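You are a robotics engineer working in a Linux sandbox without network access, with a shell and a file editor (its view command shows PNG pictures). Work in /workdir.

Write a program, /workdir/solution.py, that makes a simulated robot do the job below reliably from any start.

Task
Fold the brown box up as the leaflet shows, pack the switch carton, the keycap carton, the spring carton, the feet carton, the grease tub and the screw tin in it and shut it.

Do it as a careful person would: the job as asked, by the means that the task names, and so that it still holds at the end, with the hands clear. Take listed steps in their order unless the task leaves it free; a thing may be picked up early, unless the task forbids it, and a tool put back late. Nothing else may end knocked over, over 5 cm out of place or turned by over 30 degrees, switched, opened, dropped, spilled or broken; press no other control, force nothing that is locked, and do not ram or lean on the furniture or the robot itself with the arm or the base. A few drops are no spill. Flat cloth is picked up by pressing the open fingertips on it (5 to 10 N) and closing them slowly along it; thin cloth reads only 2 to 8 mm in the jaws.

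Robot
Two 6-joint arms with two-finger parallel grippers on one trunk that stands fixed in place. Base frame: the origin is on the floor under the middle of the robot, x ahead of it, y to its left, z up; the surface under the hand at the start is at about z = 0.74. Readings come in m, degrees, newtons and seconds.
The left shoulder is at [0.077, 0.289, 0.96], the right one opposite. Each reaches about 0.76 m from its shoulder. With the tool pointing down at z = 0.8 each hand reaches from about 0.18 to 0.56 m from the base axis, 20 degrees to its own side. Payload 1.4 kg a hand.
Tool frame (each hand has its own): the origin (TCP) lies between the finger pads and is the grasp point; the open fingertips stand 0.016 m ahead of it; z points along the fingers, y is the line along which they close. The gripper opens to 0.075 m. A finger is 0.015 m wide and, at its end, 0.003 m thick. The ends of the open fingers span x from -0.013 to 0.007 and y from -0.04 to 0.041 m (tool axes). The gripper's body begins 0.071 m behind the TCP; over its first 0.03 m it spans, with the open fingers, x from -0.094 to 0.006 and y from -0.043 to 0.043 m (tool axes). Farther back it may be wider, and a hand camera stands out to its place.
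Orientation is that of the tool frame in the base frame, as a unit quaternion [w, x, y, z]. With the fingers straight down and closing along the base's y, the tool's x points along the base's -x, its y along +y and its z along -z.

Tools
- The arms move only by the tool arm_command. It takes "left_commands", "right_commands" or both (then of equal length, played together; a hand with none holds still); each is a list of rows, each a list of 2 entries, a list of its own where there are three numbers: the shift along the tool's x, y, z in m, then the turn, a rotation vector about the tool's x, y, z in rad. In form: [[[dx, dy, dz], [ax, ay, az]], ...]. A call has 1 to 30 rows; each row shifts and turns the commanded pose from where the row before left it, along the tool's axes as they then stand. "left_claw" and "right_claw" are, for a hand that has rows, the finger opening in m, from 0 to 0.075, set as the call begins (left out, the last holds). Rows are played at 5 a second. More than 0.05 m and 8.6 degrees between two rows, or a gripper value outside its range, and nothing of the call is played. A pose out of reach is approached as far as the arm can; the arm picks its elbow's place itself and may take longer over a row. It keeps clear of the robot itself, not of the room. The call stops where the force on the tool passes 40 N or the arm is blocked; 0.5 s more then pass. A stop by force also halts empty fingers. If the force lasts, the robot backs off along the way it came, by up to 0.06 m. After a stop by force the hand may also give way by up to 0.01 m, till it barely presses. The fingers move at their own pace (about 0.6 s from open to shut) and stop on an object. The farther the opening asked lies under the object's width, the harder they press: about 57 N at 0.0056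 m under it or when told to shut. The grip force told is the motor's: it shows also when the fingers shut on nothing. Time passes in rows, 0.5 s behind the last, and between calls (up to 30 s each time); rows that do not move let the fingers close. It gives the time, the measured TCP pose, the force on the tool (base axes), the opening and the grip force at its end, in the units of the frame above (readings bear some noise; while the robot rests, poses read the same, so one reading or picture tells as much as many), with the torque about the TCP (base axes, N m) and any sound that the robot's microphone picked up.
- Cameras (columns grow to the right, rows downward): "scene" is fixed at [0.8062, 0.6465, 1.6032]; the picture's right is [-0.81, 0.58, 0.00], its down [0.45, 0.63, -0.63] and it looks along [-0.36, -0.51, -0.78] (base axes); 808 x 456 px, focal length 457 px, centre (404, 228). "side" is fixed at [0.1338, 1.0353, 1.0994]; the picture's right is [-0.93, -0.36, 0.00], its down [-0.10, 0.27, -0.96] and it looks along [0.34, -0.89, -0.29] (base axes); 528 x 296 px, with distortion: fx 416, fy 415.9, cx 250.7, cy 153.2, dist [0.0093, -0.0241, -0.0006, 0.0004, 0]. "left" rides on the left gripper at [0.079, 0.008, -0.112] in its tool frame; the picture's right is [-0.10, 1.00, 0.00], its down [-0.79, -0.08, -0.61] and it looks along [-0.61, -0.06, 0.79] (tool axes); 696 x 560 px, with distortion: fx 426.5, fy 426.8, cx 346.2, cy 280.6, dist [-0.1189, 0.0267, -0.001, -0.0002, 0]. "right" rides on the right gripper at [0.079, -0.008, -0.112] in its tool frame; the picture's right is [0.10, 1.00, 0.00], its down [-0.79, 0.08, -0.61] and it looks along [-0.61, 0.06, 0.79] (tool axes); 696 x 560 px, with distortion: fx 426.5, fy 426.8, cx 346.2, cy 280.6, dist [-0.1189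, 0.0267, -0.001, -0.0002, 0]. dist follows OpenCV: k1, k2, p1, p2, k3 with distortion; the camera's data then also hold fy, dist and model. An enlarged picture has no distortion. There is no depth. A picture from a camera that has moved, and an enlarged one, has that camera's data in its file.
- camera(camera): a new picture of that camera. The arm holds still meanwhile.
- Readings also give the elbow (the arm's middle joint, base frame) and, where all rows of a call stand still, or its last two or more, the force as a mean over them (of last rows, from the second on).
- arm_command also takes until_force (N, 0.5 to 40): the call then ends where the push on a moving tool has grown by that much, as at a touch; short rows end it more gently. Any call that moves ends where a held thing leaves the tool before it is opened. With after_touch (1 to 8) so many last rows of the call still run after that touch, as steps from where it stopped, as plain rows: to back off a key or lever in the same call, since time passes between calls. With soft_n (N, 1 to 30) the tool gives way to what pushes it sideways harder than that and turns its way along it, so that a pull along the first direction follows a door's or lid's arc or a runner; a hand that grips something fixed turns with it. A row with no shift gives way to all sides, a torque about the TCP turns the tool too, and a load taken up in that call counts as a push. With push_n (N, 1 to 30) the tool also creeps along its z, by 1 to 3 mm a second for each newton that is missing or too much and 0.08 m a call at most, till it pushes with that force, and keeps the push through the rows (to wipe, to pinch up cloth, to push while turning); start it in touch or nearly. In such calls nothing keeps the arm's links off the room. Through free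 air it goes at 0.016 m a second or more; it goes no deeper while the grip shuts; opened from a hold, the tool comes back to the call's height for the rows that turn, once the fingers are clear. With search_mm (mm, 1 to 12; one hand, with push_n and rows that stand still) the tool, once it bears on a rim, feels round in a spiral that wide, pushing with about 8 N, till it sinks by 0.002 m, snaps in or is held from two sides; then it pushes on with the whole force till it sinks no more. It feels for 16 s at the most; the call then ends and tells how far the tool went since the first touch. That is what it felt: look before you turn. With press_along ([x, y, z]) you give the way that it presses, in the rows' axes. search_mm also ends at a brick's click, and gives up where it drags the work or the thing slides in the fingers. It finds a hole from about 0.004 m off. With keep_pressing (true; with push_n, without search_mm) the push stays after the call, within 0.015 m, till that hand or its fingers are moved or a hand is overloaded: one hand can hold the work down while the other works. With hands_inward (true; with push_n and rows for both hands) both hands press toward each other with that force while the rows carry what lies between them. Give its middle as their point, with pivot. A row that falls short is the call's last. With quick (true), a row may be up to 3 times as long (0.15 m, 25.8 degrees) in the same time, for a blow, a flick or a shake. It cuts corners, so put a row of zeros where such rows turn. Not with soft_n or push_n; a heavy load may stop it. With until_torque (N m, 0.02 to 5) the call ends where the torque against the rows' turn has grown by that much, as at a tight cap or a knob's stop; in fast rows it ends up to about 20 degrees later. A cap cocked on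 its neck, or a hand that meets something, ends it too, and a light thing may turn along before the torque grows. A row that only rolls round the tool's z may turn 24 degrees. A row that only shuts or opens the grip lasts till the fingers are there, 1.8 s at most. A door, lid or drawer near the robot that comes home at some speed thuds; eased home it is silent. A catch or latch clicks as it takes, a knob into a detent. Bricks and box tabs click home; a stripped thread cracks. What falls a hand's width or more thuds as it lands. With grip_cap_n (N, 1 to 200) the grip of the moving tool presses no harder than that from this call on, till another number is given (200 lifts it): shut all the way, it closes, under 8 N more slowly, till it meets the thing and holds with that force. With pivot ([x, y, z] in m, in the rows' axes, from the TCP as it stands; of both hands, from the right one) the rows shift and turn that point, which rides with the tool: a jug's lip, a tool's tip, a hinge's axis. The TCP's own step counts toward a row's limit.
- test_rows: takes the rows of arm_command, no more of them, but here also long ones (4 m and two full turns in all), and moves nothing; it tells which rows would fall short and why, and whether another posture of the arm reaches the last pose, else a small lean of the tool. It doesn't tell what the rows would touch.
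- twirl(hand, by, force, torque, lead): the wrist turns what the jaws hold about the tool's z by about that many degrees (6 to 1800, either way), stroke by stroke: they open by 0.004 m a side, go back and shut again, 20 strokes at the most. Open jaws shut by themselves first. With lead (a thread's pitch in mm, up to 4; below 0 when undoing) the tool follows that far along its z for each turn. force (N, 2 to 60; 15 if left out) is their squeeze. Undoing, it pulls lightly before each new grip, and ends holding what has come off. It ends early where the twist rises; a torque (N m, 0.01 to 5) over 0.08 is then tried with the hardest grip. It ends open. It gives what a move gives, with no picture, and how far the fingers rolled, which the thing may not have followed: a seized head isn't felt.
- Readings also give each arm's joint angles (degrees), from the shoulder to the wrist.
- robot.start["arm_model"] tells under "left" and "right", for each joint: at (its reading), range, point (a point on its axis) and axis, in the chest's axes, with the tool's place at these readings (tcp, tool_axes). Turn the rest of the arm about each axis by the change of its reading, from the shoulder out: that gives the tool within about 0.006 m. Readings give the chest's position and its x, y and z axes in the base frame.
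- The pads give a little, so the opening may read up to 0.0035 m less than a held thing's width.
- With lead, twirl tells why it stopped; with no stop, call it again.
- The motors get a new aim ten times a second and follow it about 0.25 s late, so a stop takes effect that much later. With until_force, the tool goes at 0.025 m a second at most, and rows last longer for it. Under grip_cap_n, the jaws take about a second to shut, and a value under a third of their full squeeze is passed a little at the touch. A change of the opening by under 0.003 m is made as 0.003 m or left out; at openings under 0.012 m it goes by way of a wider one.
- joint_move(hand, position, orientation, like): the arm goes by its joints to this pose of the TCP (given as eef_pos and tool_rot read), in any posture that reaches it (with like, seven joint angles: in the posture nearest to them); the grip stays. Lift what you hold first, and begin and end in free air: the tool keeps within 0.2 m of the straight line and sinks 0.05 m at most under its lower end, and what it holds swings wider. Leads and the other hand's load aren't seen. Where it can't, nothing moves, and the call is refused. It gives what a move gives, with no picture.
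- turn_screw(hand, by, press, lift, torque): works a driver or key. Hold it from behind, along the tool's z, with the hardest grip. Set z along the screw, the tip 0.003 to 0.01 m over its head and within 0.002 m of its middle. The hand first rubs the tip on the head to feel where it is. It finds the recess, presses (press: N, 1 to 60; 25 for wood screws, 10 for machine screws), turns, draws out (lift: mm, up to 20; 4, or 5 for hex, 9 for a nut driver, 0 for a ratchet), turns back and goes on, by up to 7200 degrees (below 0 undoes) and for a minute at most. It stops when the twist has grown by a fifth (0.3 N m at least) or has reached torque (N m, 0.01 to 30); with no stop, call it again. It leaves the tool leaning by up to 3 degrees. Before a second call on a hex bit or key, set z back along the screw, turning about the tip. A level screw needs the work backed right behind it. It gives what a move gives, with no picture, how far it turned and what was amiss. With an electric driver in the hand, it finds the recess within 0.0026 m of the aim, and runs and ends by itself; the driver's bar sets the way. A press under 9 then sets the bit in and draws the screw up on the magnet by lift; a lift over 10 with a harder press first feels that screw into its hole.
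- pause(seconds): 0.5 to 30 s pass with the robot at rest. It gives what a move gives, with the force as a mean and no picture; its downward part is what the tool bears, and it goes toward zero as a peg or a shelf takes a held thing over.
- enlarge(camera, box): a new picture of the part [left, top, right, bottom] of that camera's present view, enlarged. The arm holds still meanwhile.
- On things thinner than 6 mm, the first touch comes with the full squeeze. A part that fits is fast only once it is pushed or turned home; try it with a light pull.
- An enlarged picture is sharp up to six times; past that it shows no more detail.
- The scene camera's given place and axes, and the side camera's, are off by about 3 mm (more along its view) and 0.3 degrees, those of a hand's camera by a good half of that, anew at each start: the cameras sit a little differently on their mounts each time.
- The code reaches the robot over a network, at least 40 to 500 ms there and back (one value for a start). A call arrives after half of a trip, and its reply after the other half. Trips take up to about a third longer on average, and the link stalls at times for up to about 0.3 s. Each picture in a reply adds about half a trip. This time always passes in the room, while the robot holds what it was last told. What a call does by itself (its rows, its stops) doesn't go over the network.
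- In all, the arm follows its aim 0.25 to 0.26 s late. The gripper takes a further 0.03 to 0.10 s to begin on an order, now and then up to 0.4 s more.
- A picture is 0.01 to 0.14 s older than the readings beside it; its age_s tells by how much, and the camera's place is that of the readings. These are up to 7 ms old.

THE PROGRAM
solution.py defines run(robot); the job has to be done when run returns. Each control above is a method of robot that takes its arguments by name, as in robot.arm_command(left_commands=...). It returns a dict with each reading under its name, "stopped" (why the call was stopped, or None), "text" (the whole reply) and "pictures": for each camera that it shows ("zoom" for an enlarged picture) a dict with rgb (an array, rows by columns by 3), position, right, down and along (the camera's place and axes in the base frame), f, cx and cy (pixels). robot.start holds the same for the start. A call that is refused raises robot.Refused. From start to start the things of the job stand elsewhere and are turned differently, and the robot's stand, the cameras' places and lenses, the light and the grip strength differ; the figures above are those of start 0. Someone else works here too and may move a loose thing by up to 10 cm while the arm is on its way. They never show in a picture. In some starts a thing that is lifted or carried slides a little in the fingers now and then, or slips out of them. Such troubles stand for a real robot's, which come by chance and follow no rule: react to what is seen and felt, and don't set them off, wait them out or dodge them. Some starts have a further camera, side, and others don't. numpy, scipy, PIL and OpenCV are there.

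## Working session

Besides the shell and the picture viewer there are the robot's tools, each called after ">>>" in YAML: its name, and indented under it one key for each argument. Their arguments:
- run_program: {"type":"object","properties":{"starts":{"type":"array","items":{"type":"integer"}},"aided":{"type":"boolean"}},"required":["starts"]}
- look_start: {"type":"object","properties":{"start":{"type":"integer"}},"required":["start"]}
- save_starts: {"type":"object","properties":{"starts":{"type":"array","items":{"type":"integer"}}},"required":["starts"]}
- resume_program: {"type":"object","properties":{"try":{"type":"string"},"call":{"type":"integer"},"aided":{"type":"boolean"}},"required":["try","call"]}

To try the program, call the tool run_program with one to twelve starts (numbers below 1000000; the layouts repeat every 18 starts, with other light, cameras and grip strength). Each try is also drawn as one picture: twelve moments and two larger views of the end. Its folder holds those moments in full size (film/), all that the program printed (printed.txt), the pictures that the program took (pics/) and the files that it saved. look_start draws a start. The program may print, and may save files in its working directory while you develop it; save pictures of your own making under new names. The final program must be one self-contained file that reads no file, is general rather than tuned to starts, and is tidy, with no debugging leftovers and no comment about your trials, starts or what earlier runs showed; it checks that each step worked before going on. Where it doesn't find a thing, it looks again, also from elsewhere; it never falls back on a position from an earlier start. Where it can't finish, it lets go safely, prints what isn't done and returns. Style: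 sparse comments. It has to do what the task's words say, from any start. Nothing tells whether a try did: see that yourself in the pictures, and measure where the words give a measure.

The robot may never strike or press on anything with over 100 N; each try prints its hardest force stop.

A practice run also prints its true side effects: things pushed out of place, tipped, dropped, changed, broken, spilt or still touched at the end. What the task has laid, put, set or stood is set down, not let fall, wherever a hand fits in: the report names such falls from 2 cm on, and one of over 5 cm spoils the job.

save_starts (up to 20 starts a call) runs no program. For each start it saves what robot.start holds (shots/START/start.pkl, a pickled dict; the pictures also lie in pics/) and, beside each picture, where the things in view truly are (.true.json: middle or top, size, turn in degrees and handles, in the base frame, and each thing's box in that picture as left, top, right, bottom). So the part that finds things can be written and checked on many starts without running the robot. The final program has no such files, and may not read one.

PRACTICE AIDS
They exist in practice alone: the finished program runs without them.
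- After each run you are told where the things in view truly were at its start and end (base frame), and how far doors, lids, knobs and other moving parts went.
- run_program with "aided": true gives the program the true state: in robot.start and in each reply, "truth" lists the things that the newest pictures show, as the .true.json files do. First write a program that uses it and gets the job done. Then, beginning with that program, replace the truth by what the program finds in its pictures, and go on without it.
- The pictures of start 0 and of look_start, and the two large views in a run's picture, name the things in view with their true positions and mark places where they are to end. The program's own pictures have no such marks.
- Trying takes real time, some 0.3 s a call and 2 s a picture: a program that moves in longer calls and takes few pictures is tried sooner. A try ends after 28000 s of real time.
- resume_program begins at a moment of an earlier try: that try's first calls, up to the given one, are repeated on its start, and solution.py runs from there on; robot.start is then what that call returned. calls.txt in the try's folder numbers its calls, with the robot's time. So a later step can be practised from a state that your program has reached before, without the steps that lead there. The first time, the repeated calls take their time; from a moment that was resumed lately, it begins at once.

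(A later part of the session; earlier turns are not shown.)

```bash
cd /workdir && cat kin.py act.py
```

```text
import contextlib
import functools
import itertools
import math

import cv2
import numpy as np
from scipy.optimize import least_squares
from scipy.spatial import ConvexHull, cKDTree
from scipy.spatial.transform import Rotation as Rot

np.set_printoptions(precision=4, suppress=True, linewidth=160)
EX, EY, EZ = np.eye(3)
OTHER = {"left": "right", "right": "left"}


def unit(v):
    v = np.asarray(v, float)
    return v / np.linalg.norm(v)


def rot(axis, degrees):
    return Rot.from_rotvec(unit(axis) * math.radians(degrees)).as_matrix()


def rotvec(R):
    return Rot.from_matrix(R).as_rotvec()


def from_quat(q):
    return Rot.from_quat([q[1], q[2], q[3], q[0]]).as_matrix()


def to_quat(R):
    x, y, z, w = Rot.from_matrix(R).as_quat()
    return [float(w), float(x), float(y), float(z)]


def pose(p, R=None):
    T = np.eye(4)
    T[:3, 3] = p
    if R is not None:
        T[:3, :3] = R
    return T


def inv(T):
    return pose(-T[:3, :3].T @ T[:3, 3], T[:3, :3].T)


def apply(T, p):
    return np.asarray(p, float) @ T[:3, :3].T + T[:3, 3]


def frame(z, y):
    z = unit(z)
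    y = unit(np.asarray(y, float) - np.dot(y, z) * z)
    return np.column_stack([np.cross(y, z), y, z])


def turn_about(point, axis, angle):
    k = np.array([[0, -axis[2], axis[1]], [axis[2], 0, -axis[0]], [-axis[1], axis[0], 0]])
    R = np.eye(3) + math.sin(angle) * k + (1 - math.cos(angle)) * k @ k
    return pose(point - R @ point, R)


class Chain:
    """One arm's kinematics, in the base frame."""

    def __init__(self, model, chest):
        use = [0, 1, 3, 4, 5, 6]
        self.at = np.radians(model["at"])[use]
        self.limits = np.radians(model["range"])[use]
        self.points = apply(chest, np.array(model["point"])[use])
        self.axes = np.array([unit(chest[:3, :3] @ model["axis"][j]) for j in use])
        self.tool = chest @ pose(model["tcp"], Rot.from_matrix(np.array(model["tool_axes"]).T).as_matrix())
        square = np.radians([0, 0, 90, 0, 90, 0])
        links = self.links(square)
        p = [apply(T, point) for T, point in zip(links, self.points)]
        self.signs = np.sign([links[j][:3, :3] @ self.axes[j] @ e for j, e in ((0, EZ), (4, EZ), (5, EX))])
        self.square = self.forward(square)
        self.wrist = apply(inv(self.square), [p[4][0], p[5][1], p[5][2]])
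        self.knee = apply(inv(links[2]), [p[2][0], p[3][1], p[3][2]])
        self.motor = apply(inv(links[3]), apply(self.square, self.wrist) + 0.065 * EZ)
        self.bones = [complex(*d[[2, 0]]) for d in (p[1] - p[0], p[2] - p[1], p[3] - p[2], (p[4] - p[3]) * EX)]

    def links(self, q):
        T, out = np.eye(4), []
        for point, axis, angle in zip(self.points, self.axes, q - self.at):
            T = T @ turn_about(point, axis, angle)
            out.append(T)
        return out

    def forward(self, q):
        return self.links(q)[-1] @ self.tool

    def jacobian(self, q):
        links = self.links(q)
        T = links[-1] @ self.tool
        J = np.zeros((6, 6))
        for j, L in enumerate(links):
            axis = L[:3, :3] @ self.axes[j]
            J[:3, j] = np.cross(axis, T[:3, 3] - apply(L, self.points[j]))
            J[3:, j] = axis
        return T, J

    def guess(self, goal):
        """The joints for a tool pose, their ranges aside; out of reach, the elbow comes out straight."""
        d = apply(goal, self.wrist) - self.points[0]
        heading = math.atan2(d[1], d[0])
        R = turn_about(0 * EZ, EZ, -heading)[:3, :3] @ goal[:3, :3]
        aside, pitch = math.asin(np.clip(R[1, 2], -1, 1)), math.atan2(-R[2, 2], R[0, 2])
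        pitch += 2 * math.pi * (pitch < -math.pi / 2)
        roll = (turn_about(0 * EZ, EY, pitch) @ turn_about(0 * EZ, EZ, aside))[:3, :3].T @ R @ self.square[:3, :3].T
        neck, upper, fore, hand = self.bones
        span = complex(d[2], math.hypot(d[0], d[1])) - neck - hand * np.exp(1j * pitch)
        cosine = (abs(span) ** 2 - abs(upper) ** 2 - abs(fore) ** 2) / (2 * abs(upper * fore))
        elbow = math.acos(np.clip(cosine, -1, 1)) - np.angle(fore / upper)
        shoulder = np.angle(span / (upper + fore * np.exp(1j * elbow)))
        first, fifth, sixth = self.signs * [heading, aside, math.atan2(roll[2, 1], roll[1, 1])]
        return np.array([first, shoulder, elbow + math.pi / 2, pitch - shoulder - elbow, fifth + math.pi / 2, sixth])

    def solve(self, goal, q):
        w = np.array([1, 1, 1, 0.2, 0.2, 0.2])
        for _ in range(8):
            T, J = self.jacobian(q)
            e = w * np.r_[goal[:3, 3] - T[:3, 3], rotvec(goal[:3, :3] @ T[:3, :3].T)]
            if np.linalg.norm(e) < 2e-5:
                break
            J = w[:, None] * J
            q = q + np.clip(np.linalg.solve(J.T @ J + 1e-5 * np.eye(6), J.T @ e), -0.1, 0.1)
        return q


# ---------------------------------------------------------------- the arms

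STIFFNESS = np.array([80.0, 80, 80, 10, 10, 10])
OPEN = 0.075
TIP = np.array([0.0, 0.0, 0.0155])


def surface(solids, step=0.009):
    points = []
    for corners in solids:
        for a, b, c in corners[ConvexHull(corners).simplices]:
            n = math.ceil(max(map(np.linalg.norm, (a - b, b - c, c - a))) / step)
            points += [a + (i * (b - a) + j * (c - a)) / n for i in range(n + 1) for j in range(n + 1 - i)]
    points = np.array(points)
    return points[np.unique(np.round(points / step), axis=0, return_index=True)[1]]


CAMERA = block((-0.02, 0.105), (-0.02, 0.02), (-0.14, -0.105))
BODY = surface(hand_solids(0)[:2] + [CAMERA], 0.012)
FINGER = surface(hand_solids(0)[5:], 0.006)
BONE = 0.038


class Trouble(Exception):
    """A step did not work."""


class NoWay(Trouble):
    """No hand gets at something."""


def between(A, B, u):
    turn = Rot.from_rotvec(u * rotvec(A[:3, :3].T @ B[:3, :3])).as_matrix()
    return pose(A[:3, 3] + u * (B[:3, 3] - A[:3, 3]), A[:3, :3] @ turn)


def line(A, B, step=0.03, degrees=7.0):
    """Poses from A (left out) to B, one a row."""
    angle = math.degrees(np.linalg.norm(rotvec(A[:3, :3].T @ B[:3, :3])))
    n = max(1, math.ceil(np.linalg.norm(B[:3, 3] - A[:3, 3]) / step), math.ceil(angle / degrees))
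    return [between(A, B, (i + 1) / n) for i in range(n)]


def shifted(T, by):
    return pose(T[:3, 3] + by, T[:3, :3])


def spine(joints):
    return np.concatenate([np.linspace(a, b, n, endpoint=False) for a, b, n in zip(joints, joints[1:], (2, 10, 2, 10, 3, 2))] + [joints[-1:]])


class Arm:
    """One arm: what it reads, what it was told, and how its true pose differs from both."""

    def __init__(self, name, start):
        self.name = name
        self.chain = Chain(start["arm_model"][name], pose(start["chest position"], np.array(start["chest axes"]).T))
        self.zero = np.zeros(6)
        self.fix = np.eye(4)
        self.claw = OPEN
        self.adrift = False
        self.load = np.zeros((0, 3))
        self.update(start)
        self.mount = inv(self.chain.forward(self.q)) @ View(start["pictures"][name]).told
        self.restart()

    def update(self, reply):
        told = pose(reply[self.name + "_eef_pos"], from_quat(reply[self.name + "_tool_rot"]))
        self.q = self.chain.solve(told, np.radians(reply[self.name + "_joint angles"])[[0, 1, 3, 4, 5, 6]])
        self.opening = reply[self.name + "_opening"]
        self.force = np.array(reply[self.name + "_contact_force"])

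    def restart(self, q=None):
        self.want = (self.q if q is None else q).copy()
        self.lead = np.zeros(6)
        self.push, self.contact = np.zeros(3), TIP
        self.told = self.chain.forward(self.want)

    def true(self, q):
        return self.fix @ self.chain.forward(q + self.zero)

    @property
    def now(self):
        return self.true(self.q)

    @property
    def goal(self):
        return self.true(self.want)

    def joints(self, T):
        return self.chain.guess(inv(self.fix) @ T) - self.zero

    def room(self, q):
        """Degrees left to the nearest joint limit."""
        low, high = self.chain.limits.T
        return math.degrees(min((q - low).min(), (high - q).min(), (q[2] + self.zero[2] - 0.5) / 2))

    def plan(self, path):
        """The joints for each pose of a path, which may also hold joints."""
        out = []
        for T in path:
            if T.ndim == 1:
                out.append(T)
                continue
            q = self.joints(T)
            if self.room(q) < 0.5:
                raise Trouble(f"the {self.name} hand can't reach {np.round(T[:3, 3], 3)}")
            out.append(self.chain.solve(inv(self.fix) @ T, q + self.zero) - self.zero)
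        return out

    def lag(self):
        """How far each joint trails its aim; the shoulder's friction grows with the reach."""
        wrist = apply(self.chain.links(self.want)[3], self.chain.points[3])
        reach = np.linalg.norm((wrist - self.chain.points[0])[:2])
        return np.radians([0.22, np.interp(reach, [0.22, 0.48], [0.35, 1.05]), 0.5, 0.4, 0.38, 0.42])

    def aim(self):
        """The pose to command: the wanted joints, led by their lag and bent by the wanted push."""
        T, J = self.chain.jacobian(self.want + self.zero)
        torque = J.T @ np.r_[self.push, np.cross(T[:3, :3] @ self.contact, self.push)]
        return self.chain.forward(np.clip(self.want + self.lead + torque / STIFFNESS, *(self.chain.limits + [0.01, -0.01]).T))

    def missing(self, way):
        """The push along a way that would make up for how far the touching point trails its goal."""
        T, J = self.chain.jacobian(self.want + self.zero)
        J = way @ (J[:3] + np.cross(J[3:].T, T[:3, :3] @ self.contact).T)
        return way @ (apply(self.goal, self.contact) - apply(self.now, self.contact)) / (J / STIFFNESS @ J)

    def bow(self):
        """How far the aim lies from the wanted pose."""
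        return np.linalg.norm(self.aim()[:3, 3] - self.chain.forward(self.want)[:3, 3])

    def advance(self, q, push):
        lag = self.lag()
        self.lead = np.clip(self.lead + 2 * (q - self.want), -lag, lag)
        self.want, self.push = q, np.array(push, float)
        return self.aim()

    def bones(self, q):
        """The arm's middle line, from its foot to the wrist's motor."""
        chain, links = self.chain, self.chain.links(q + self.zero)
        points = (0, chain.points[0]), (1, chain.points[1]), (2, chain.points[2]), (2, chain.knee), (3, chain.points[3]), \
            (5, apply(chain.tool, chain.wrist)), (3, chain.motor)
        return apply(self.fix, [apply(links[j], point) for j, point in points])

    def solids(self, q):
        ball, joints = block(*[(-0.04, 0.04)] * 3), self.bones(q)
        return [apply(self.true(q), part) for part in hand_solids(self.opening, 0.006) + [CAMERA]] + [
            np.r_[a + ball, b + ball] for a, b in zip(joints[:-1], joints[1:])]

    def cloud(self, q, opening):
        """Points on the fingers and their load, points on the rest of the hand, and points along the arm's bones."""
        T, joints = self.true(q), self.bones(q)
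        fingers = np.r_[FINGER + EY * opening / 2, (FINGER + EY * opening / 2) * [1, -1, 1], self.load]
        return apply(T, fingers), apply(T, BODY), spine(joints)

    def hull(self, poses=None):
        """What the arm takes up now, or at all these poses."""
        postures = [self.q] if poses is None else map(self.joints, poses)
        fingers, body, bones = map(np.concatenate, zip(*[self.cloud(q, self.claw) for q in postures]))
        return [(cKDTree(np.r_[fingers[::4], body]), 0.0), (cKDTree(bones), BONE)]


class Rig:
    """Moves both arms by true poses and takes pictures."""

    def __init__(self, robot):
        self.robot = robot
        self.arms = {name: Arm(name, robot.start) for name in OTHER}
        self.left, self.right = self.arms["left"], self.arms["right"]
        self.fixed = {name: View(picture) for name, picture in robot.start["pictures"].items() if name not in OTHER}
        self.reply, self.clicks = None, 0

    def call(self, control, **arguments):
        try:
            reply = getattr(self.robot, control)(**arguments)
        except self.robot.Refused as refusal:
            for arm in self.arms.values():
                arm.restart()
                arm.adrift = True
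            raise Trouble(f"a call was refused: {refusal}") from refusal
        if "left_eef_pos" in reply:
            self.reply = reply
            self.clicks += sum(line.count("click") for line in reply["text"].splitlines() if line.startswith("heard"))
            for arm in self.arms.values():
                arm.update(reply)
        return reply

    def send(self, aims, claws, **options):
        """Plays commanded poses, a list for each moving arm."""
        rows = {arm: [] for arm in aims}
        for poses in zip(*aims.values()):
            n = max(len(line(arm.told, T, 0.048, 8.3)) for arm, T in zip(aims, poses))
            for arm, T in zip(aims, poses):
                for step in [between(arm.told, T, (i + 1) / n) for i in range(n)]:
                    d = inv(arm.told) @ step
                    rows[arm].append([d[:3, 3].tolist(), rotvec(d[:3, :3]).tolist()])
                    arm.told = step
        for arm, claw in claws.items():
            arm.claw = claw
        for i in range(0, len(next(iter(rows.values()))), 30):
            arguments = {arm.name + "_commands": rows[arm][i:i + 30] for arm in rows}
            if i == 0:
                arguments.update({arm.name + "_claw": float(claw) for arm, claw in claws.items()})
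            reply = self.call("arm_command", **arguments, **options)
            if reply["stopped"] or "out of reach" in reply["text"]:
                for arm in rows:
                    arm.restart()
                    arm.adrift = True
                raise Trouble(f"a move was stopped: {reply['stopped'] or 'out of reach'}")

    def play(self, paths, claws=None, pushes=None, **options):
        """Follows a list of true poses with each arm in paths, a pose a row.

        pushes gives an arm's force on the work: one to ramp to, or one for each row."""
        claws, pushes = claws or {}, pushes or {}
        plans = {arm: arm.plan(path) for arm, path in paths.items()}
        plans.update({arm: [arm.want] for arm in list(claws) + list(pushes) if arm not in plans})
        n = max(map(len, plans.values()))
        for arm, plan in plans.items():
            push = np.array(pushes.get(arm, arm.push), float)
            push = list(np.linspace(arm.push, push, len(plan) + 1)[1:] if push.ndim == 1 else push)
            plans[arm] = list(zip(plan + plan[-1:] * (n - len(plan)), push + push[-1:] * (n - len(push))))
        aims = {arm: [] for arm in plans}
        for i in range(n):
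            for arm, plan in plans.items():
                aims[arm].append(arm.advance(*plan[i]))
            # A long call whose aim lies far beyond the touch would count as a blocked arm.
            if i == n - 1 or any(len(aims[arm]) > 1 and arm.bow() > 0.048 for arm in plans):
                self.send(aims, claws, **options)
                aims, claws = {arm: [] for arm in plans}, {}

    def move(self, arm, *goals, step=0.03, degrees=7.0, claw=None, push=None, **options):
        path = [arm.goal]
        for T in goals:
            path += line(path[-1], T, step, degrees)
        self.play({arm: path[1:]}, {} if claw is None else {arm: claw}, {} if push is None else {arm: push}, **options)

    def press(self, arm, push, rows=2):
        self.play({arm: [arm.goal] * rows}, pushes={arm: push})

    def track(self, arm, T, ways, claw=None, share=0.0):
        """One step against the card's spring; along each of ways (direction, least, most) the push grows by what was missing.

        The other hand pushes back with a share of that."""
        push = sum(way * np.clip(way @ arm.push + 0.6 * arm.missing(way), least, most) for way, least, most in ways)
        other, pushes = self.arms[OTHER[arm.name]], {arm: push}
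        if share:
            pushes[other] = np.r_[-share * push[:2], other.push[2]]
        self.play({arm: [T]}, {} if claw is None else {arm: claw}, pushes)

    def grip(self, arm, claw, rows=3, **options):
        self.send({arm: [arm.told] * rows}, {arm: claw}, **options)

    def settle(self, arm, within=0.0008, tries=4):
        """In free air: works off what the joints' friction has left."""
        for _ in range(tries):
            if np.linalg.norm(apply(arm.now, arm.contact) - apply(arm.goal, arm.contact)) < within:
                break
            miss = arm.want - arm.q
            way = np.sign(miss) * (np.abs(miss) > 0.001)
            held = (arm.lead + miss) * way
            arm.lead = np.where(way == 0, arm.lead, way * np.maximum(held, 0.6 * arm.lag()))
            self.send({arm: [arm.aim()] * 2}, {})

    def swing(self, arm, T):
        """By the joints, through free air; also tells the arm its aim afresh."""
        q = arm.plan([T])[0]
        aim = arm.chain.forward(q)
        self.call("joint_move", hand=arm.name, position=aim[:3, 3].tolist(), orientation=to_quat(aim[:3, :3]),
                  like=np.degrees(np.insert(q, 2, 0)).tolist())
        arm.restart(q)
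        arm.adrift = False

    def picture(self, name, around=None, size=None):
        """A new view; of a fixed camera enlarged to size (m) round a point, if given."""
        if name in self.arms:
            arm = self.arms[name]
            view = View(self.call("camera", camera=name)["pictures"][name], arm.now @ arm.mount)
            view.q = arm.q
            view.hide([apply(arm.now, part) for part in hand_solids(arm.opening, 0.002)])
            other = self.arms[OTHER[name]]
            view.hide(other.solids(other.q))
            return view
        whole = self.fixed[name]
        if around is None:
            view = View(self.call("camera", camera=name)["pictures"][name], whole.T)
        else:
            half = 0.5 * size * whole.f[0] / np.linalg.norm(around - whole.T[:3, 3]) * whole.size / whole.size[1]
            half = np.minimum(half, whole.size / 2 - 1)
            middle = np.clip(whole.pixels(around), half, whole.size - half)
            reply = self.call("enlarge", camera=name, box=[int(v) for v in np.r_[middle - half, middle + half]])
            view = View(reply["pictures"]["zoom"])
            view.T = whole.T @ inv(whole.told) @ view.told
        for arm in self.arms.values():
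            view.hide(arm.solids(arm.q))
        return view
```

```bash
cd /workdir && cat job.py dev.py
```

```text
# ---------------------------------------------------------------- moving about

FAR = 0.64
PLATFORM = np.array([0.17, 0.0, 0.895])
KEEP, SAG, CREEP = 0.6, 2.0, 5.5
LEVERS = np.array([0.5, 0.5, 0.4, 0.25, 0.25, 0.22])


def leaning(degrees, toward, y):
    """Tool axes: fingers down but leaning so that they point toward a compass angle; y is the closing line's angle."""
    heading = rot(EZ, toward) @ EX
    return rot(np.cross(heading, EZ), degrees) @ frame(-EZ, rot(EZ, y) @ EX)


def at(point, R, tip=TIP):
    """The tool pose that puts its point tip at a point given in mm."""
    return pose(np.asarray(point, float) / 1000 - R @ tip, R)


def crease(box, name):
    """A crease's frame: x across the flat panel, y along the crease from its middle, z out of the parent's inner face."""
    parent, point, axis, outline = PANELS[name]
    middle = point + axis * ((outline - point) @ axis).mean()
    return box.panels()[parent] @ pose(middle, np.column_stack([np.cross(EZ, axis), -axis, EZ]))


def width(name):
    _, point, axis, outline = PANELS[name]
    return 1000 * ((outline - point) @ np.cross(EZ, axis)).max()


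def polar(r, degrees, along=0.0):
    return np.array([r * math.cos(math.radians(degrees)), along, r * math.sin(math.radians(degrees))])


def astride(degrees, lean, flip):
    """Tool axes in a crease's frame, with the fingers flat along a panel folded that far."""
    z, x = -polar(1, degrees), flip * EY
    return np.column_stack([x, np.cross(z, x), z]) @ turn_about(0 * EY, EY, math.radians(lean))[:3, :3]


def corner(lean, y=0.0):
    """The point of the fingertip that leads when the hand leans."""
    return TIP + [-0.005 * np.clip(lean / 10, -1, 1), y / 1000, 0]


def settled(rest, held, seconds):
    """Where a crease springs back to after being held folded."""
    return max(rest, rest + (KEEP * held - SAG - rest) * (1 - math.exp(-seconds / CREEP)))


def sweep(turn):
    """About how far the hand goes when the joints turn that much."""
    return np.abs(turn * LEVERS).max()


def stride(a, b, step):
    return list(np.linspace(a, b, math.ceil(sweep(b - a) / step + 1e-9) + 1)[1:])


def card_gap(box, points, names):
    least, frames = 1.0, box.panels()
    for name in names:
        outline = PANELS[name][3]
        p = apply(inv(frames[name]), points)
        edge = np.roll(outline, -1, 0) - outline
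        normal = np.c_[edge[:, 1], -edge[:, 0]] / np.linalg.norm(edge, axis=1)[:, None]
        beside = (p[:, :2] @ normal.T - (outline[:, :2] * normal).sum(1)).max(1)
        least = min(least, np.hypot(np.maximum(beside, 0), p[:, 2]).min() - CARD / 2)
    return least


class Worker:
    """Knows where the box is and keeps the arms clear of it, of the room and of each other."""

    def __init__(self, robot):
        self.rig = Rig(robot)
        self.left, self.right = self.rig.left, self.rig.right
        self.box = Box(x=0.45, y=0.2)
        self.stock = 0.04
        self.loose, self.packed = {}, {}
        self.weight = None
        self.locked = set()
        self.chance = np.random.default_rng(0)

    def other(self, arm):
        return self.rig.arms[OTHER[arm.name]]

    def gap(self, arm, q, opening, box=None, touched=(), other=None):
        """The least room round an arm, in m; the fingers may meet what touched names."""
        box = box or self.box
        fingers, body, bones = arm.cloud(q, opening)
        hand = np.r_[fingers, body]
        other = self.other(arm).hull() if other is None else other
        gaps = [body[:, 2].min() - TABLE, fingers[:, 2].min() - TABLE + (0.014 if "table" in touched else 0),
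                bones[:, 2].min() - BONE - TABLE, (hand - PLATFORM)[:, [0, 2]].max(1).min(),
                np.maximum(FAR + 0.45 * (hand[:, 2] - TABLE) - hand[:, 0], -0.08 - hand[:, 1]).min(),
                np.maximum(hand[:, 1] + 0.02, hand[:, 2] - TABLE - self.stock).min() if "board" not in touched else 1.0,
                card_gap(box, body, NAMES), card_gap(box, bones, NAMES) - BONE,
                card_gap(box, fingers, [name for name in NAMES if name not in touched]),
                cKDTree(bones[:12]).query(body)[0].min() - BONE - 0.008]
        for tree, radius in other:
            gaps += [tree.query(hand[::4])[0].min() - radius - 0.016, tree.query(bones)[0].min() - radius - BONE - 0.02]
        gaps += [thing.gap(points) for things, points in ((self.loose, hand), (self.packed, apply(inv(box.frame), hand)))
                 for name, thing in things.items() if name not in touched]
        self.why = int(np.argmin(gaps))
        return min(gaps)

    def choose(self, options, touched, what, avoid=None):
        """The best of options (cost, arm, way, [(pose, opening, box), ...]) that is within reach and clear.

        avoid stands in for the other arm's present hull."""
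        ranked = []
        for cost, arm, way, keys in options:
            room = 15.0
            for T, _, _ in keys:
                room = min(room, arm.room(arm.joints(T)))
                if room < 3:
                    break
            else:
                ranked.append((cost - 0.5 * room, len(ranked), arm, way, keys))
        best = (np.inf, None, None)
        hulls = {arm: self.other(arm).hull() if avoid is None else avoid for arm in (self.left, self.right)}
        for cost, _, arm, way, keys in sorted(ranked):
            if cost >= best[0]:
                break
            gap = 0.012
            for T, opening, box in keys:
                gap = min(gap, self.gap(arm, arm.joints(T), opening, box, touched, hulls[arm]))
                if gap < 0.003:
                    break
            else:
                best = min(best, (cost + 1500 * (0.012 - gap), arm, way), key=lambda b: b[0])
        if best[1] is None:
            raise NoWay(f"no hand gets at {what}")
        log('choose', what, best[1].name, str(best[2])[:40], round(best[0], 1), 'of', len(ranked))
        return best[1:]

    def route(self, arm, goal, opening):
        """Postures that lead to a goal, keeping more room the farther they are from both ends."""
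        other = self.other(arm).hull()
        ends = [(q, self.gap(arm, q, opening, other=other)) for q in (arm.want, goal)]
        room = min(3, arm.room(arm.want), arm.room(goal)) - 0.1

        def clear(q):
            needed = min([0.025] + [gap - 0.002 + 0.12 * sweep(q - end) for end, gap in ends])
            return arm.room(q) > room and self.gap(arm, q, opening, other=other) >= needed

        def grow(tree, q):
            way = min(tree, key=lambda way: np.linalg.norm((way[-1] - q) * LEVERS))
            steps = list(itertools.takewhile(clear, stride(way[-1], q, 0.016)))
            tree += [way + [step] for step in steps[::-3]]
            return way + steps[-1:]

        trees, home = [[[arm.want]], [[goal]]], arm.joints(self.home(arm))
        for n in range(500):
            via = self.chance.dirichlet([0.5] * 3) @ [arm.want, goal, home] + self.chance.normal(size=6) * 0.12 / LEVERS ** 0.7
            ways = [grow(trees[n % 2], via if n else goal)]
            ways.append(grow(trees[1 - n % 2], ways[0][-1]))
            if np.allclose(ways[0][-1], ways[1][-1]):
                corners = ways[n % 2] + ways[1 - n % 2][-2::-1]
                break
        else:
            raise Trouble(f"the {arm.name} hand has no free way")
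        path = [corners.pop(0)]
        while corners:
            last = next(i for i in range(len(corners))[::-1] if i == 0 or all(map(clear, stride(path[-1], corners[i], 0.016))))
            path += stride(path[-1], corners[last], 0.028) + [corners[last]]
            del corners[:last + 1]
        return path[1:]

    def travel(self, arm, T, claw=None):
        """Through free air to a pose."""
        if arm.adrift:
            self.rig.swing(arm, arm.now)
        path = self.route(arm, arm.plan([T])[0], max(arm.claw, claw or 0))
        self.rig.play({arm: path}, {} if claw is None else {arm: claw})

    def approach(self, arm, aim, **spreads):
        """Travels to the pose and opening that aim() gives, and looks at the box from there."""
        before = self.box
        self.travel(arm, *aim())
        self.look(arm, **spreads)
        if apart(before, self.box) > 0.02:
            raise Trouble("the box has moved")

    def withdraw(self, arm, by=0.045):
        """Draws the hand back along its fingers, as far as the arm can."""
        path = line(arm.goal, arm.goal @ pose(-by * EZ), 0.012)
        path = list(itertools.takewhile(lambda T: arm.room(arm.joints(T)) > 1, path))
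        if path:
            self.rig.play({arm: path})

    def home(self, arm):
        return pose([0.27, 0.42, 0.96] if arm is self.left else [0.30, -0.22, 0.95], leaning(0, 0, 90))

    def pause(self, seconds):
        self.rig.call("pause", seconds=seconds)

    # ------------------------------------------------------------ looking

    def find_blank(self):
        for _ in range(3):
            scene = self.rig.picture("scene")
            self.box, report = fit([scene], seek_box(scene, Box(x=0.45, y=0.2)), dict(x=0.01, y=0.01, yaw=2), [None], (4, 3, 2, 2))
            log('blank', share(report), tally(report), [round(self.box[k], 3) for k in PLACE[:3]])
            if share(report) > 0.45:
                return
            self.rest(self.left)
            self.rest(self.right)
        raise Trouble("the blank isn't seen")

    def survey(self):
        """Finds the blank, and by it how far the arms and cameras truly are from where they read."""
        rig = self.rig
        for arm in (self.right, self.left):
            rig.swing(arm, self.home(arm))
        self.find_blank()
        centre = pose([self.box["x"], self.box["y"], TABLE])
        stations = {
            self.left: [((-30, 130, 130), 0, 0, 0), ((-60, -10, 70), 0, 0, 10), ((-90, -20, 70), 35, 200, 20),
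                        ((-50, -60, 130), 10, 0, 90), ((-20, 30, 90), 35, -80, 45), ((-30, 30, 80), 45, 0, 90),
                        ((-40, 40, 110), 10, 0, 160), ((-30, 90, 90), 0, 0, 90)],
            self.right: [((-80, -200, 130), 0, 0, 140), ((-50, -150, 120), 10, 60, 130), ((-30, -90, 80), 20, 60, 180),
                         ((-20, -30, 100), 40, 60, 150), ((-40, -60, 80), 35, 60, 70), ((-60, -120, 110), 30, 60, 220)]}
        views = {}
        for arm, places in stations.items():
            views[arm] = []
            for point, *angles in places:
                T = centre @ at(point, leaning(*angles))
                if arm.room(arm.joints(T)) > 3 and self.gap(arm, arm.joints(T), OPEN) > 0.035:
                    self.travel(arm, T, OPEN)
                    views[arm].append(rig.picture(arm.name))
            self.travel(arm, self.home(arm))
            arm.mount = fit_mount(views[arm], arm.mount, arm.opening)
            for view in list(views[arm]):
                view.T = arm.true(view.q) @ arm.mount
                seek_camera(view, self.box)
                report = fit([view], self.box, {}, [(0.015, 3, view.T[:3, 3] + 0.15 * view.T[:3, 2])], (12, 8, 5, 3, 2, 2))[1]
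                log(arm.name, 'view', round(share(report), 2), report[0, 1].sum())
                if share(report) < 0.6 or report[0, 1].sum() < 40:
                    views[arm].remove(view)
        before = self.box
        self.find_blank()
        if apart(before, self.box) > 0.006:
            raise Trouble("the blank has moved")
        if min(map(len, views.values())) < 2:
            raise Trouble("the hands' cameras don't show the blank")
        self.calibrate(views)

    def calibrate(self, views):
        """Finds the joints' zero errors and the blank's place that together explain the hand cameras' views."""
        box, B = self.box, self.box.frame
        spread = np.radians([1, 1.5, 2, 3, 2, 3])
        points = apply(inv(B), edge_points(box)[0] + EZ * CARD / 2)
        seen = {view: seen_edges(view, box, view.T) for arm in views for view in views[arm]}

        def placed(x):
            return box.but(x=box["x"] + 0.005 * x[0], y=box["y"] + 0.005 * x[1], yaw=box["yaw"] + 0.4 * x[2])

        def misses(x):
            out, moved = [x], apply(placed(x).frame, points)
            for arm, zero in zip(views, x[3:].reshape(2, 6) * spread):
                for view in views[arm]:
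                    index, _, uv, normal = seen[view]
                    miss = ((view.pixels(moved[index], arm.chain.forward(view.q + zero) @ arm.mount) - uv) * normal).sum(1)
                    out.append(miss * 1.5 / math.sqrt(len(miss)) * (1 + np.mean(miss ** 2) / 16) ** -0.3)
            return np.concatenate(out)

        result = least_squares(misses, np.zeros(15))
        log('calibration', result.x, 'px', np.array([np.linalg.norm(m) / 1.5 for m in np.split(result.fun[15:], np.cumsum([len(s[0]) for s in seen.values()])[:-1])]))
        self.box = placed(result.x)
        for arm, zero in zip(views, result.x[3:].reshape(2, 6) * spread):
            arm.zero = zero
        view = self.overview()
        view.T = self.box.frame @ inv(B) @ view.T
        report = fit([view], self.box, {}, [(0.004, 0.3, self.box.frame[:3, 3])])[1]
        self.rig.fixed["scene"].T = view.T @ inv(view.told) @ self.rig.fixed["scene"].told
        log('scene', share(report))

    def overview(self):
        corners = np.concatenate([apply(T, PANELS[name][3]) for name, T in self.box.panels().items()])
        middle = (corners.min(0) + corners.max(0)) / 2
        return self.rig.picture("scene", middle, 1.7 * np.linalg.norm(corners - middle, axis=1).max())

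    def look(self, arm=None, **spreads):
        """Finds the box and its creases anew, given how unsure they are; corrects the arm's idea of its pose, too."""
        free = {name: 2 for name in NAMES[1:] if self.box[name] and name not in self.locked}
        free.update(x=0.006, y=0.006, yaw=2.0, **spreads)
        place = {key: free[key] for key in PLACE if key in free}
        sure = [name for name in NAMES if all(free.get(crease, 0) < 8 for crease in lineage(name))]
        views, loose = [self.overview()], [None]
        box, report = fit(views, self.box, place, loose, (20, 12, 8, 5, 3, 2), sure)
        if share(report, sure) < 0.55:
            other, found = fit(views, seek_box(views[0], self.box, 0.11, 30), place, loose, (8, 5, 3, 2), sure)
            if share(found, sure) > 0.55 and tally(found, sure)[0] > max(40, 1.2 * tally(report, sure)[0]):
                box = other
            elif share(report, sure) < 0.4:
                box = self.box
        if arm:
            arm.fix = np.eye(4)
            views.append(self.rig.picture(arm.name))
            loose.append((0.002, 0.5, arm.now[:3, 3]))
        starts = [view.T for view in views]
        self.box, report = fit_folds(views, box, free, loose)
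        astray = {name: 10 for name in NAMES if free.get(name, 8) < 8
                  and tally(report, offspring(name))[1] > 12 and share(report, offspring(name)) < 0.35}
        if astray:
            log('astray', astray)
            for view, T in zip(views, starts):
                view.T = T
            self.box, report = fit_folds(views, box, dict(free, **astray), loose)
        if arm:
            arm.fix = views[1].T @ inv(starts[1])
        check(self, views, report, spreads, arm)
        if tally(report)[1] > 30 and share(report) < 0.35:
            self.box = box
            raise Trouble("the box doesn't look as expected")
        return report

    def weigh(self, arm, spots, force, avoid=None):
        """Holds the box down by pressing shut fingers on it at one of the spots (panel, x, y in mm), clear of avoid."""
        def tool(way, lift=0.0):
            (_, x, y), *angles = way
            return self.box.frame @ at((x, y, 1.5 + lift), leaning(*angles))

        touched = [spot[0] for spot in spots] + ["table"]
        if self.weight is arm:
            if self.gap(arm, arm.q, 0, touched=touched, other=avoid) > 0.005:
                return
            self.unweigh()
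        away = apply(self.box.frame, np.r_[spots[0][1:], 0] / 1000) - arm.chain.points[0]
        heading = round(math.degrees(math.atan2(away[1], away[0])) - self.box["yaw"])
        ways = itertools.product(spots, (0, 15, 25, 35, 45), heading + np.array([0, -30, 30, -60, 60]), heading + np.arange(-180, 180, 45))
        options = [(2 * spots.index(way[0]) + 0.1 * abs(way[1] - 25), arm, way, [(tool(way, lift), 0, self.box) for lift in (0, 40)])
                   for way in ways]
        way = self.choose(options, touched, "a place to hold the box down", avoid)[1]
        arm.contact = TIP
        self.travel(arm, tool(way, 40), 0.0)
        self.rig.move(arm, tool(way, 8), tool(way), step=0.008)
        self.rig.press(arm, -force * EZ, 4)
        self.weight = arm

    def unweigh(self):
        arm, self.weight = self.weight, None
        if arm:
            self.rig.press(arm, 0 * EZ, 4)
            self.rig.move(arm, shifted(arm.goal, 0.04 * EZ), step=0.015)

    def rest(self, arm):
        """Takes an arm out of the way, to where it hides least of the box from the scene camera."""
        if self.weight is arm:
            self.unweigh()
        scene, s = self.rig.fixed["scene"], 1 if arm is self.left else -1
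        uv = scene.pixels(edge_points(self.box)[0])

        def cost(option):
            scene.hidden[:] = 0
            scene.hide(arm.solids(arm.joints(option[1])))
            return option[0] - scene.shows(uv).mean()

        places = [(0.0, self.home(arm)), (0.02, pose([0.06, s * 0.53, 0.96], leaning(0, 0, 90 + 90 * s))),
                  (0.2, pose([0.22, s * 0.16, 0.99], leaning(0, 0, 90 - 40 * s)))]
        places = [place for place in places if self.gap(arm, arm.joints(place[1]), arm.claw) > 0.03] or places
        self.travel(arm, min(places, key=cost)[1])


import pickle, os
LOG = open('log.txt', 'w')
def log(*a):
    print(*[x.round(2) if isinstance(x, np.ndarray) else round(x, 4) if isinstance(x, float) else x for x in a], file=LOG, flush=True)
_call = Rig.call
def _counted(self, control, **k):
    self.calls = getattr(self, 'calls', 0) + 1
    r = _call(self, control, **k)
    if 'truth' in r: self.truth = r['truth']
    if r.get('text'):
        for l in r['text'].split('\n'):
            if not l.startswith(('left_', 'right_', 'chest', 'clock', 'left joints', 'right joints', 'taken', 'stops so far')) and 'times; it has' not in l: log('   TEXT', self.calls, l)
    return r
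Rig.call = _counted
def _plain(o):
    if isinstance(o, Box): return ('Box', dict(o))
    if isinstance(o, View): return ('View', {k: v for k, v in o.__dict__.items() if k not in ('light',)})
    if isinstance(o, Arm): return ('Arm', o.name)
    if isinstance(o, Grasp): return ('Grasp', (o.name, o.r, o.along, o.slant, o.flip, o.inset))
    if isinstance(o, dict) and o and all(isinstance(t, Thing) for t in o.values()): return ('Things', {k: (t.name, t.T, t.size) for k, t in o.items()})
    if isinstance(o, dict) and o and all(isinstance(t, Grasp) for t in o.values()): return ('Holds', {k.name: _plain(t)[1] for k, t in o.items()})
    return ('raw', o)
def save(job, name):
    d = dict(calls=job.rig.calls, start=job.start0,
             arms={n: {k: v for k, v in a.__dict__.items() if k != 'chain'} for n, a in job.rig.arms.items()},
             fixed={n: v.T for n, v in job.rig.fixed.items()},
             job={k: _plain(v) for k, v in job.__dict__.items() if k not in ('rig', 'left', 'right', 'start0')})
    pickle.dump(d, open(f'ck_{name}.pkl', 'wb')); log('CHECKPOINT', name, 'call', job.rig.calls)
def begin(robot):
    if not RESUME:
        job = Job(robot); job.start0 = {k: v for k, v in robot.start.items()}; job.rig.calls = 0
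        return job
    d = pickle.load(open(f'/workdir/runs/{RESUME[0]}/ck_{RESUME[1]}.pkl', 'rb'))
    class Fake:
        start = d['start']
    job = Job(Fake); job.rig.robot = robot; job.start0 = d['start']; job.rig.calls = d['calls']
    for n, a in job.rig.arms.items(): a.__dict__.update(d['arms'][n])
    for n, T in d['fixed'].items(): job.rig.fixed[n].T = T
    for k, (kind, v) in d['job'].items(): setattr(job, k, Box(v) if kind == 'Box' else job.rig.arms[v] if kind == 'Arm' else Grasp(*v) if kind == 'Grasp' else {n: Thing(*t) for n, t in v.items()} if kind == 'Things' else {job.rig.arms[n]: Grasp(*t) for n, t in v.items()} if kind == 'Holds' else v)
    return job
SHOTS = []
def snap(job, label, around=(0, 0, 30), size=0.25, cams=('scene',), truth=True):
    for c in cams:
        v = job.rig.picture(c, apply(job.box.frame, np.array(around) / 1000), size) if c not in OTHER else job.rig.picture(c)
        SHOTS.append((label, v.rgb))
    msg = ''
    if truth and getattr(job.rig, 'truth', None):
        try:
            tb = true_box(job.rig.truth); b = [t for t in job.rig.truth if t['name'] == 'brown box'][0]
            msg = f"x {tb['x']:.4f} y {tb['y']:.4f} yaw {tb['yaw']:.1f} z {b['centre'][2]} tilt {b.get('tilt')} " + ' '.join(f'{k}={tb[k]:.0f}' for k in tb.known if abs(tb[k]) > 0.5)
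            job.tb = tb
        except Exception as e: msg = repr(e)
    log(f'[{len(SHOTS) - 1}]', label, '|', short(msg))
def short(m):
    for a in ('near', 'far'):
        for b in ('front', 'back'): m = m.replace(f'{a} {b} ear', a[0] + b[0] + 'e')
    return m
def state(job, arm):
    Bi = inv(job.box.frame)
    log('    ', arm.name, 'tip', (1000 * apply(Bi @ arm.now, arm.contact)).round(1), 'lag', (1000 * Bi[:3, :3] @ (apply(arm.now, arm.contact) - apply(arm.goal, arm.contact))).round(1), 'push', (Bi[:3, :3] @ arm.push).round(1), 'F', (Bi[:3, :3] @ arm.force).round(1), 'open', round(1000 * arm.opening, 1), 'grip', (job.rig.reply or {}).get(arm.name + '_grasp_force'))
def finish(cols=3, width=540):
    if SHOTS:
        ims = [cv2.resize(s[1], None, fx=width / s[1].shape[1], fy=width / s[1].shape[1], interpolation=cv2.INTER_AREA) if s[1].shape[1] / s[1].shape[0] > 1.5 else cv2.resize(s[1][:440], (int(width * 0.564 * 696 / 440), int(width * 0.564)), interpolation=cv2.INTER_AREA) for s in SHOTS]
        for k in range(0, len(ims), 12):
            tile(ims[k:k + 12], f'sheet{k // 12}.png', cols, 1.0, [f'{i} {s[0]}' for i, s in enumerate(SHOTS)][k:k + 12])
        for i, s in enumerate(SHOTS): Image.fromarray(s[1]).save(f'shot{i}.jpg', quality=90)
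def run(robot):
    import traceback
    job = begin(robot)
    try:
        experiment(job)
    except Exception:
        log(traceback.format_exc()[-900:]); print('FAILED')
    finally:
        finish()
def check(job, views, report, free, arm):
    msg = ''
    if getattr(job.rig, 'truth', None):
        try:
            tb = true_box(job.rig.truth); b = job.box
            msg = f"err {1000*(b['x']-tb['x']):.1f} {1000*(b['y']-tb['y']):.1f} {b['yaw']-tb['yaw']:.1f} " + ' '.join(f"{k}={b[k]:.0f}/{tb[k]:.0f}" if k in tb.known else f"{k}={b[k]:.0f}/?" for k in NAMES[1:] if k in free or (k in tb.known and abs(b[k] - tb[k]) > 4))
        except Exception as e: msg = repr(e)
    else: msg = ' '.join(f"{k}={job.box[k]:.3g}" for k in free)
    fx = (1000 * (apply(arm.fix, arm.now[:3, 3]) - arm.now[:3, 3])).round(1) if arm else ''
    log('look', job.rig.calls, ' '.join(f'{share(r):.2f}/{int(r[1].sum())}' for r in report), fx, short(msg))
    if KEEPVIEWS:
        pickle.dump(dict(views=[dict(rgb=cv2.imencode('.jpg', v.rgb, [1, 95])[1], T=v.T, f=v.f, centre=v.centre, dist=v.dist, hidden=cv2.imencode('.png', v.hidden)[1]) for v in views], box=dict(job.box), free=free, truth=getattr(job.rig, 'truth', None)), open(f'look{job.rig.calls}.pkl', 'wb'))
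KEEPVIEWS = True
def tilt(job, arm, name):
    T = inv(crease(job.box, name)) @ arm.now; w = arm.opening / 2
    tips = sorted([1000 * apply(T, TIP + [0, s * w, 0]) for s in (1, -1)], key=lambda p: p[0])
    log('      in', tips[0][[0, 2]].round(1), 'out', tips[1][[0, 2]].round(1), 'open', round(2000 * w, 1), 'grip', job.rig.reply[arm.name + '_grasp_force'], 'F', arm.force)

def keep(job, view, name=None):
    tr = {t['name']: t for t in getattr(job.rig, 'truth', None) or []}
    msg = ''
    for k, t in job.known().items():
        if name in (None, k):
            e = (1000 * (t.middle - tr[k]['centre'])).round(0).astype(int).tolist() if k in tr else '?'
            msg += f" {k[:3]} {'P' if k in job.packed else 'L'} {t.score:.2f} {e}" + (f" {(math.degrees(math.atan2(t.T[1, 0], t.T[0, 0])) - tr[k]['yaw'] + 90) % 180 - 90:.0f}" if k in tr and not t.round else '')
    log('things', job.rig.calls, name or '', msg)
    v = view
    pickle.dump(dict(views=[dict(rgb=cv2.imencode('.jpg', v.rgb, [1, 95])[1], T=v.T, f=v.f, centre=v.centre, dist=v.dist, hidden=cv2.imencode('.png', v.hidden)[1])], box=dict(job.box), name=name, truth=getattr(job.rig, 'truth', None)), open(f'things{job.rig.calls}.pkl', 'wb'))

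Job.first, Job.last, STRICT = 0, 99, False
```

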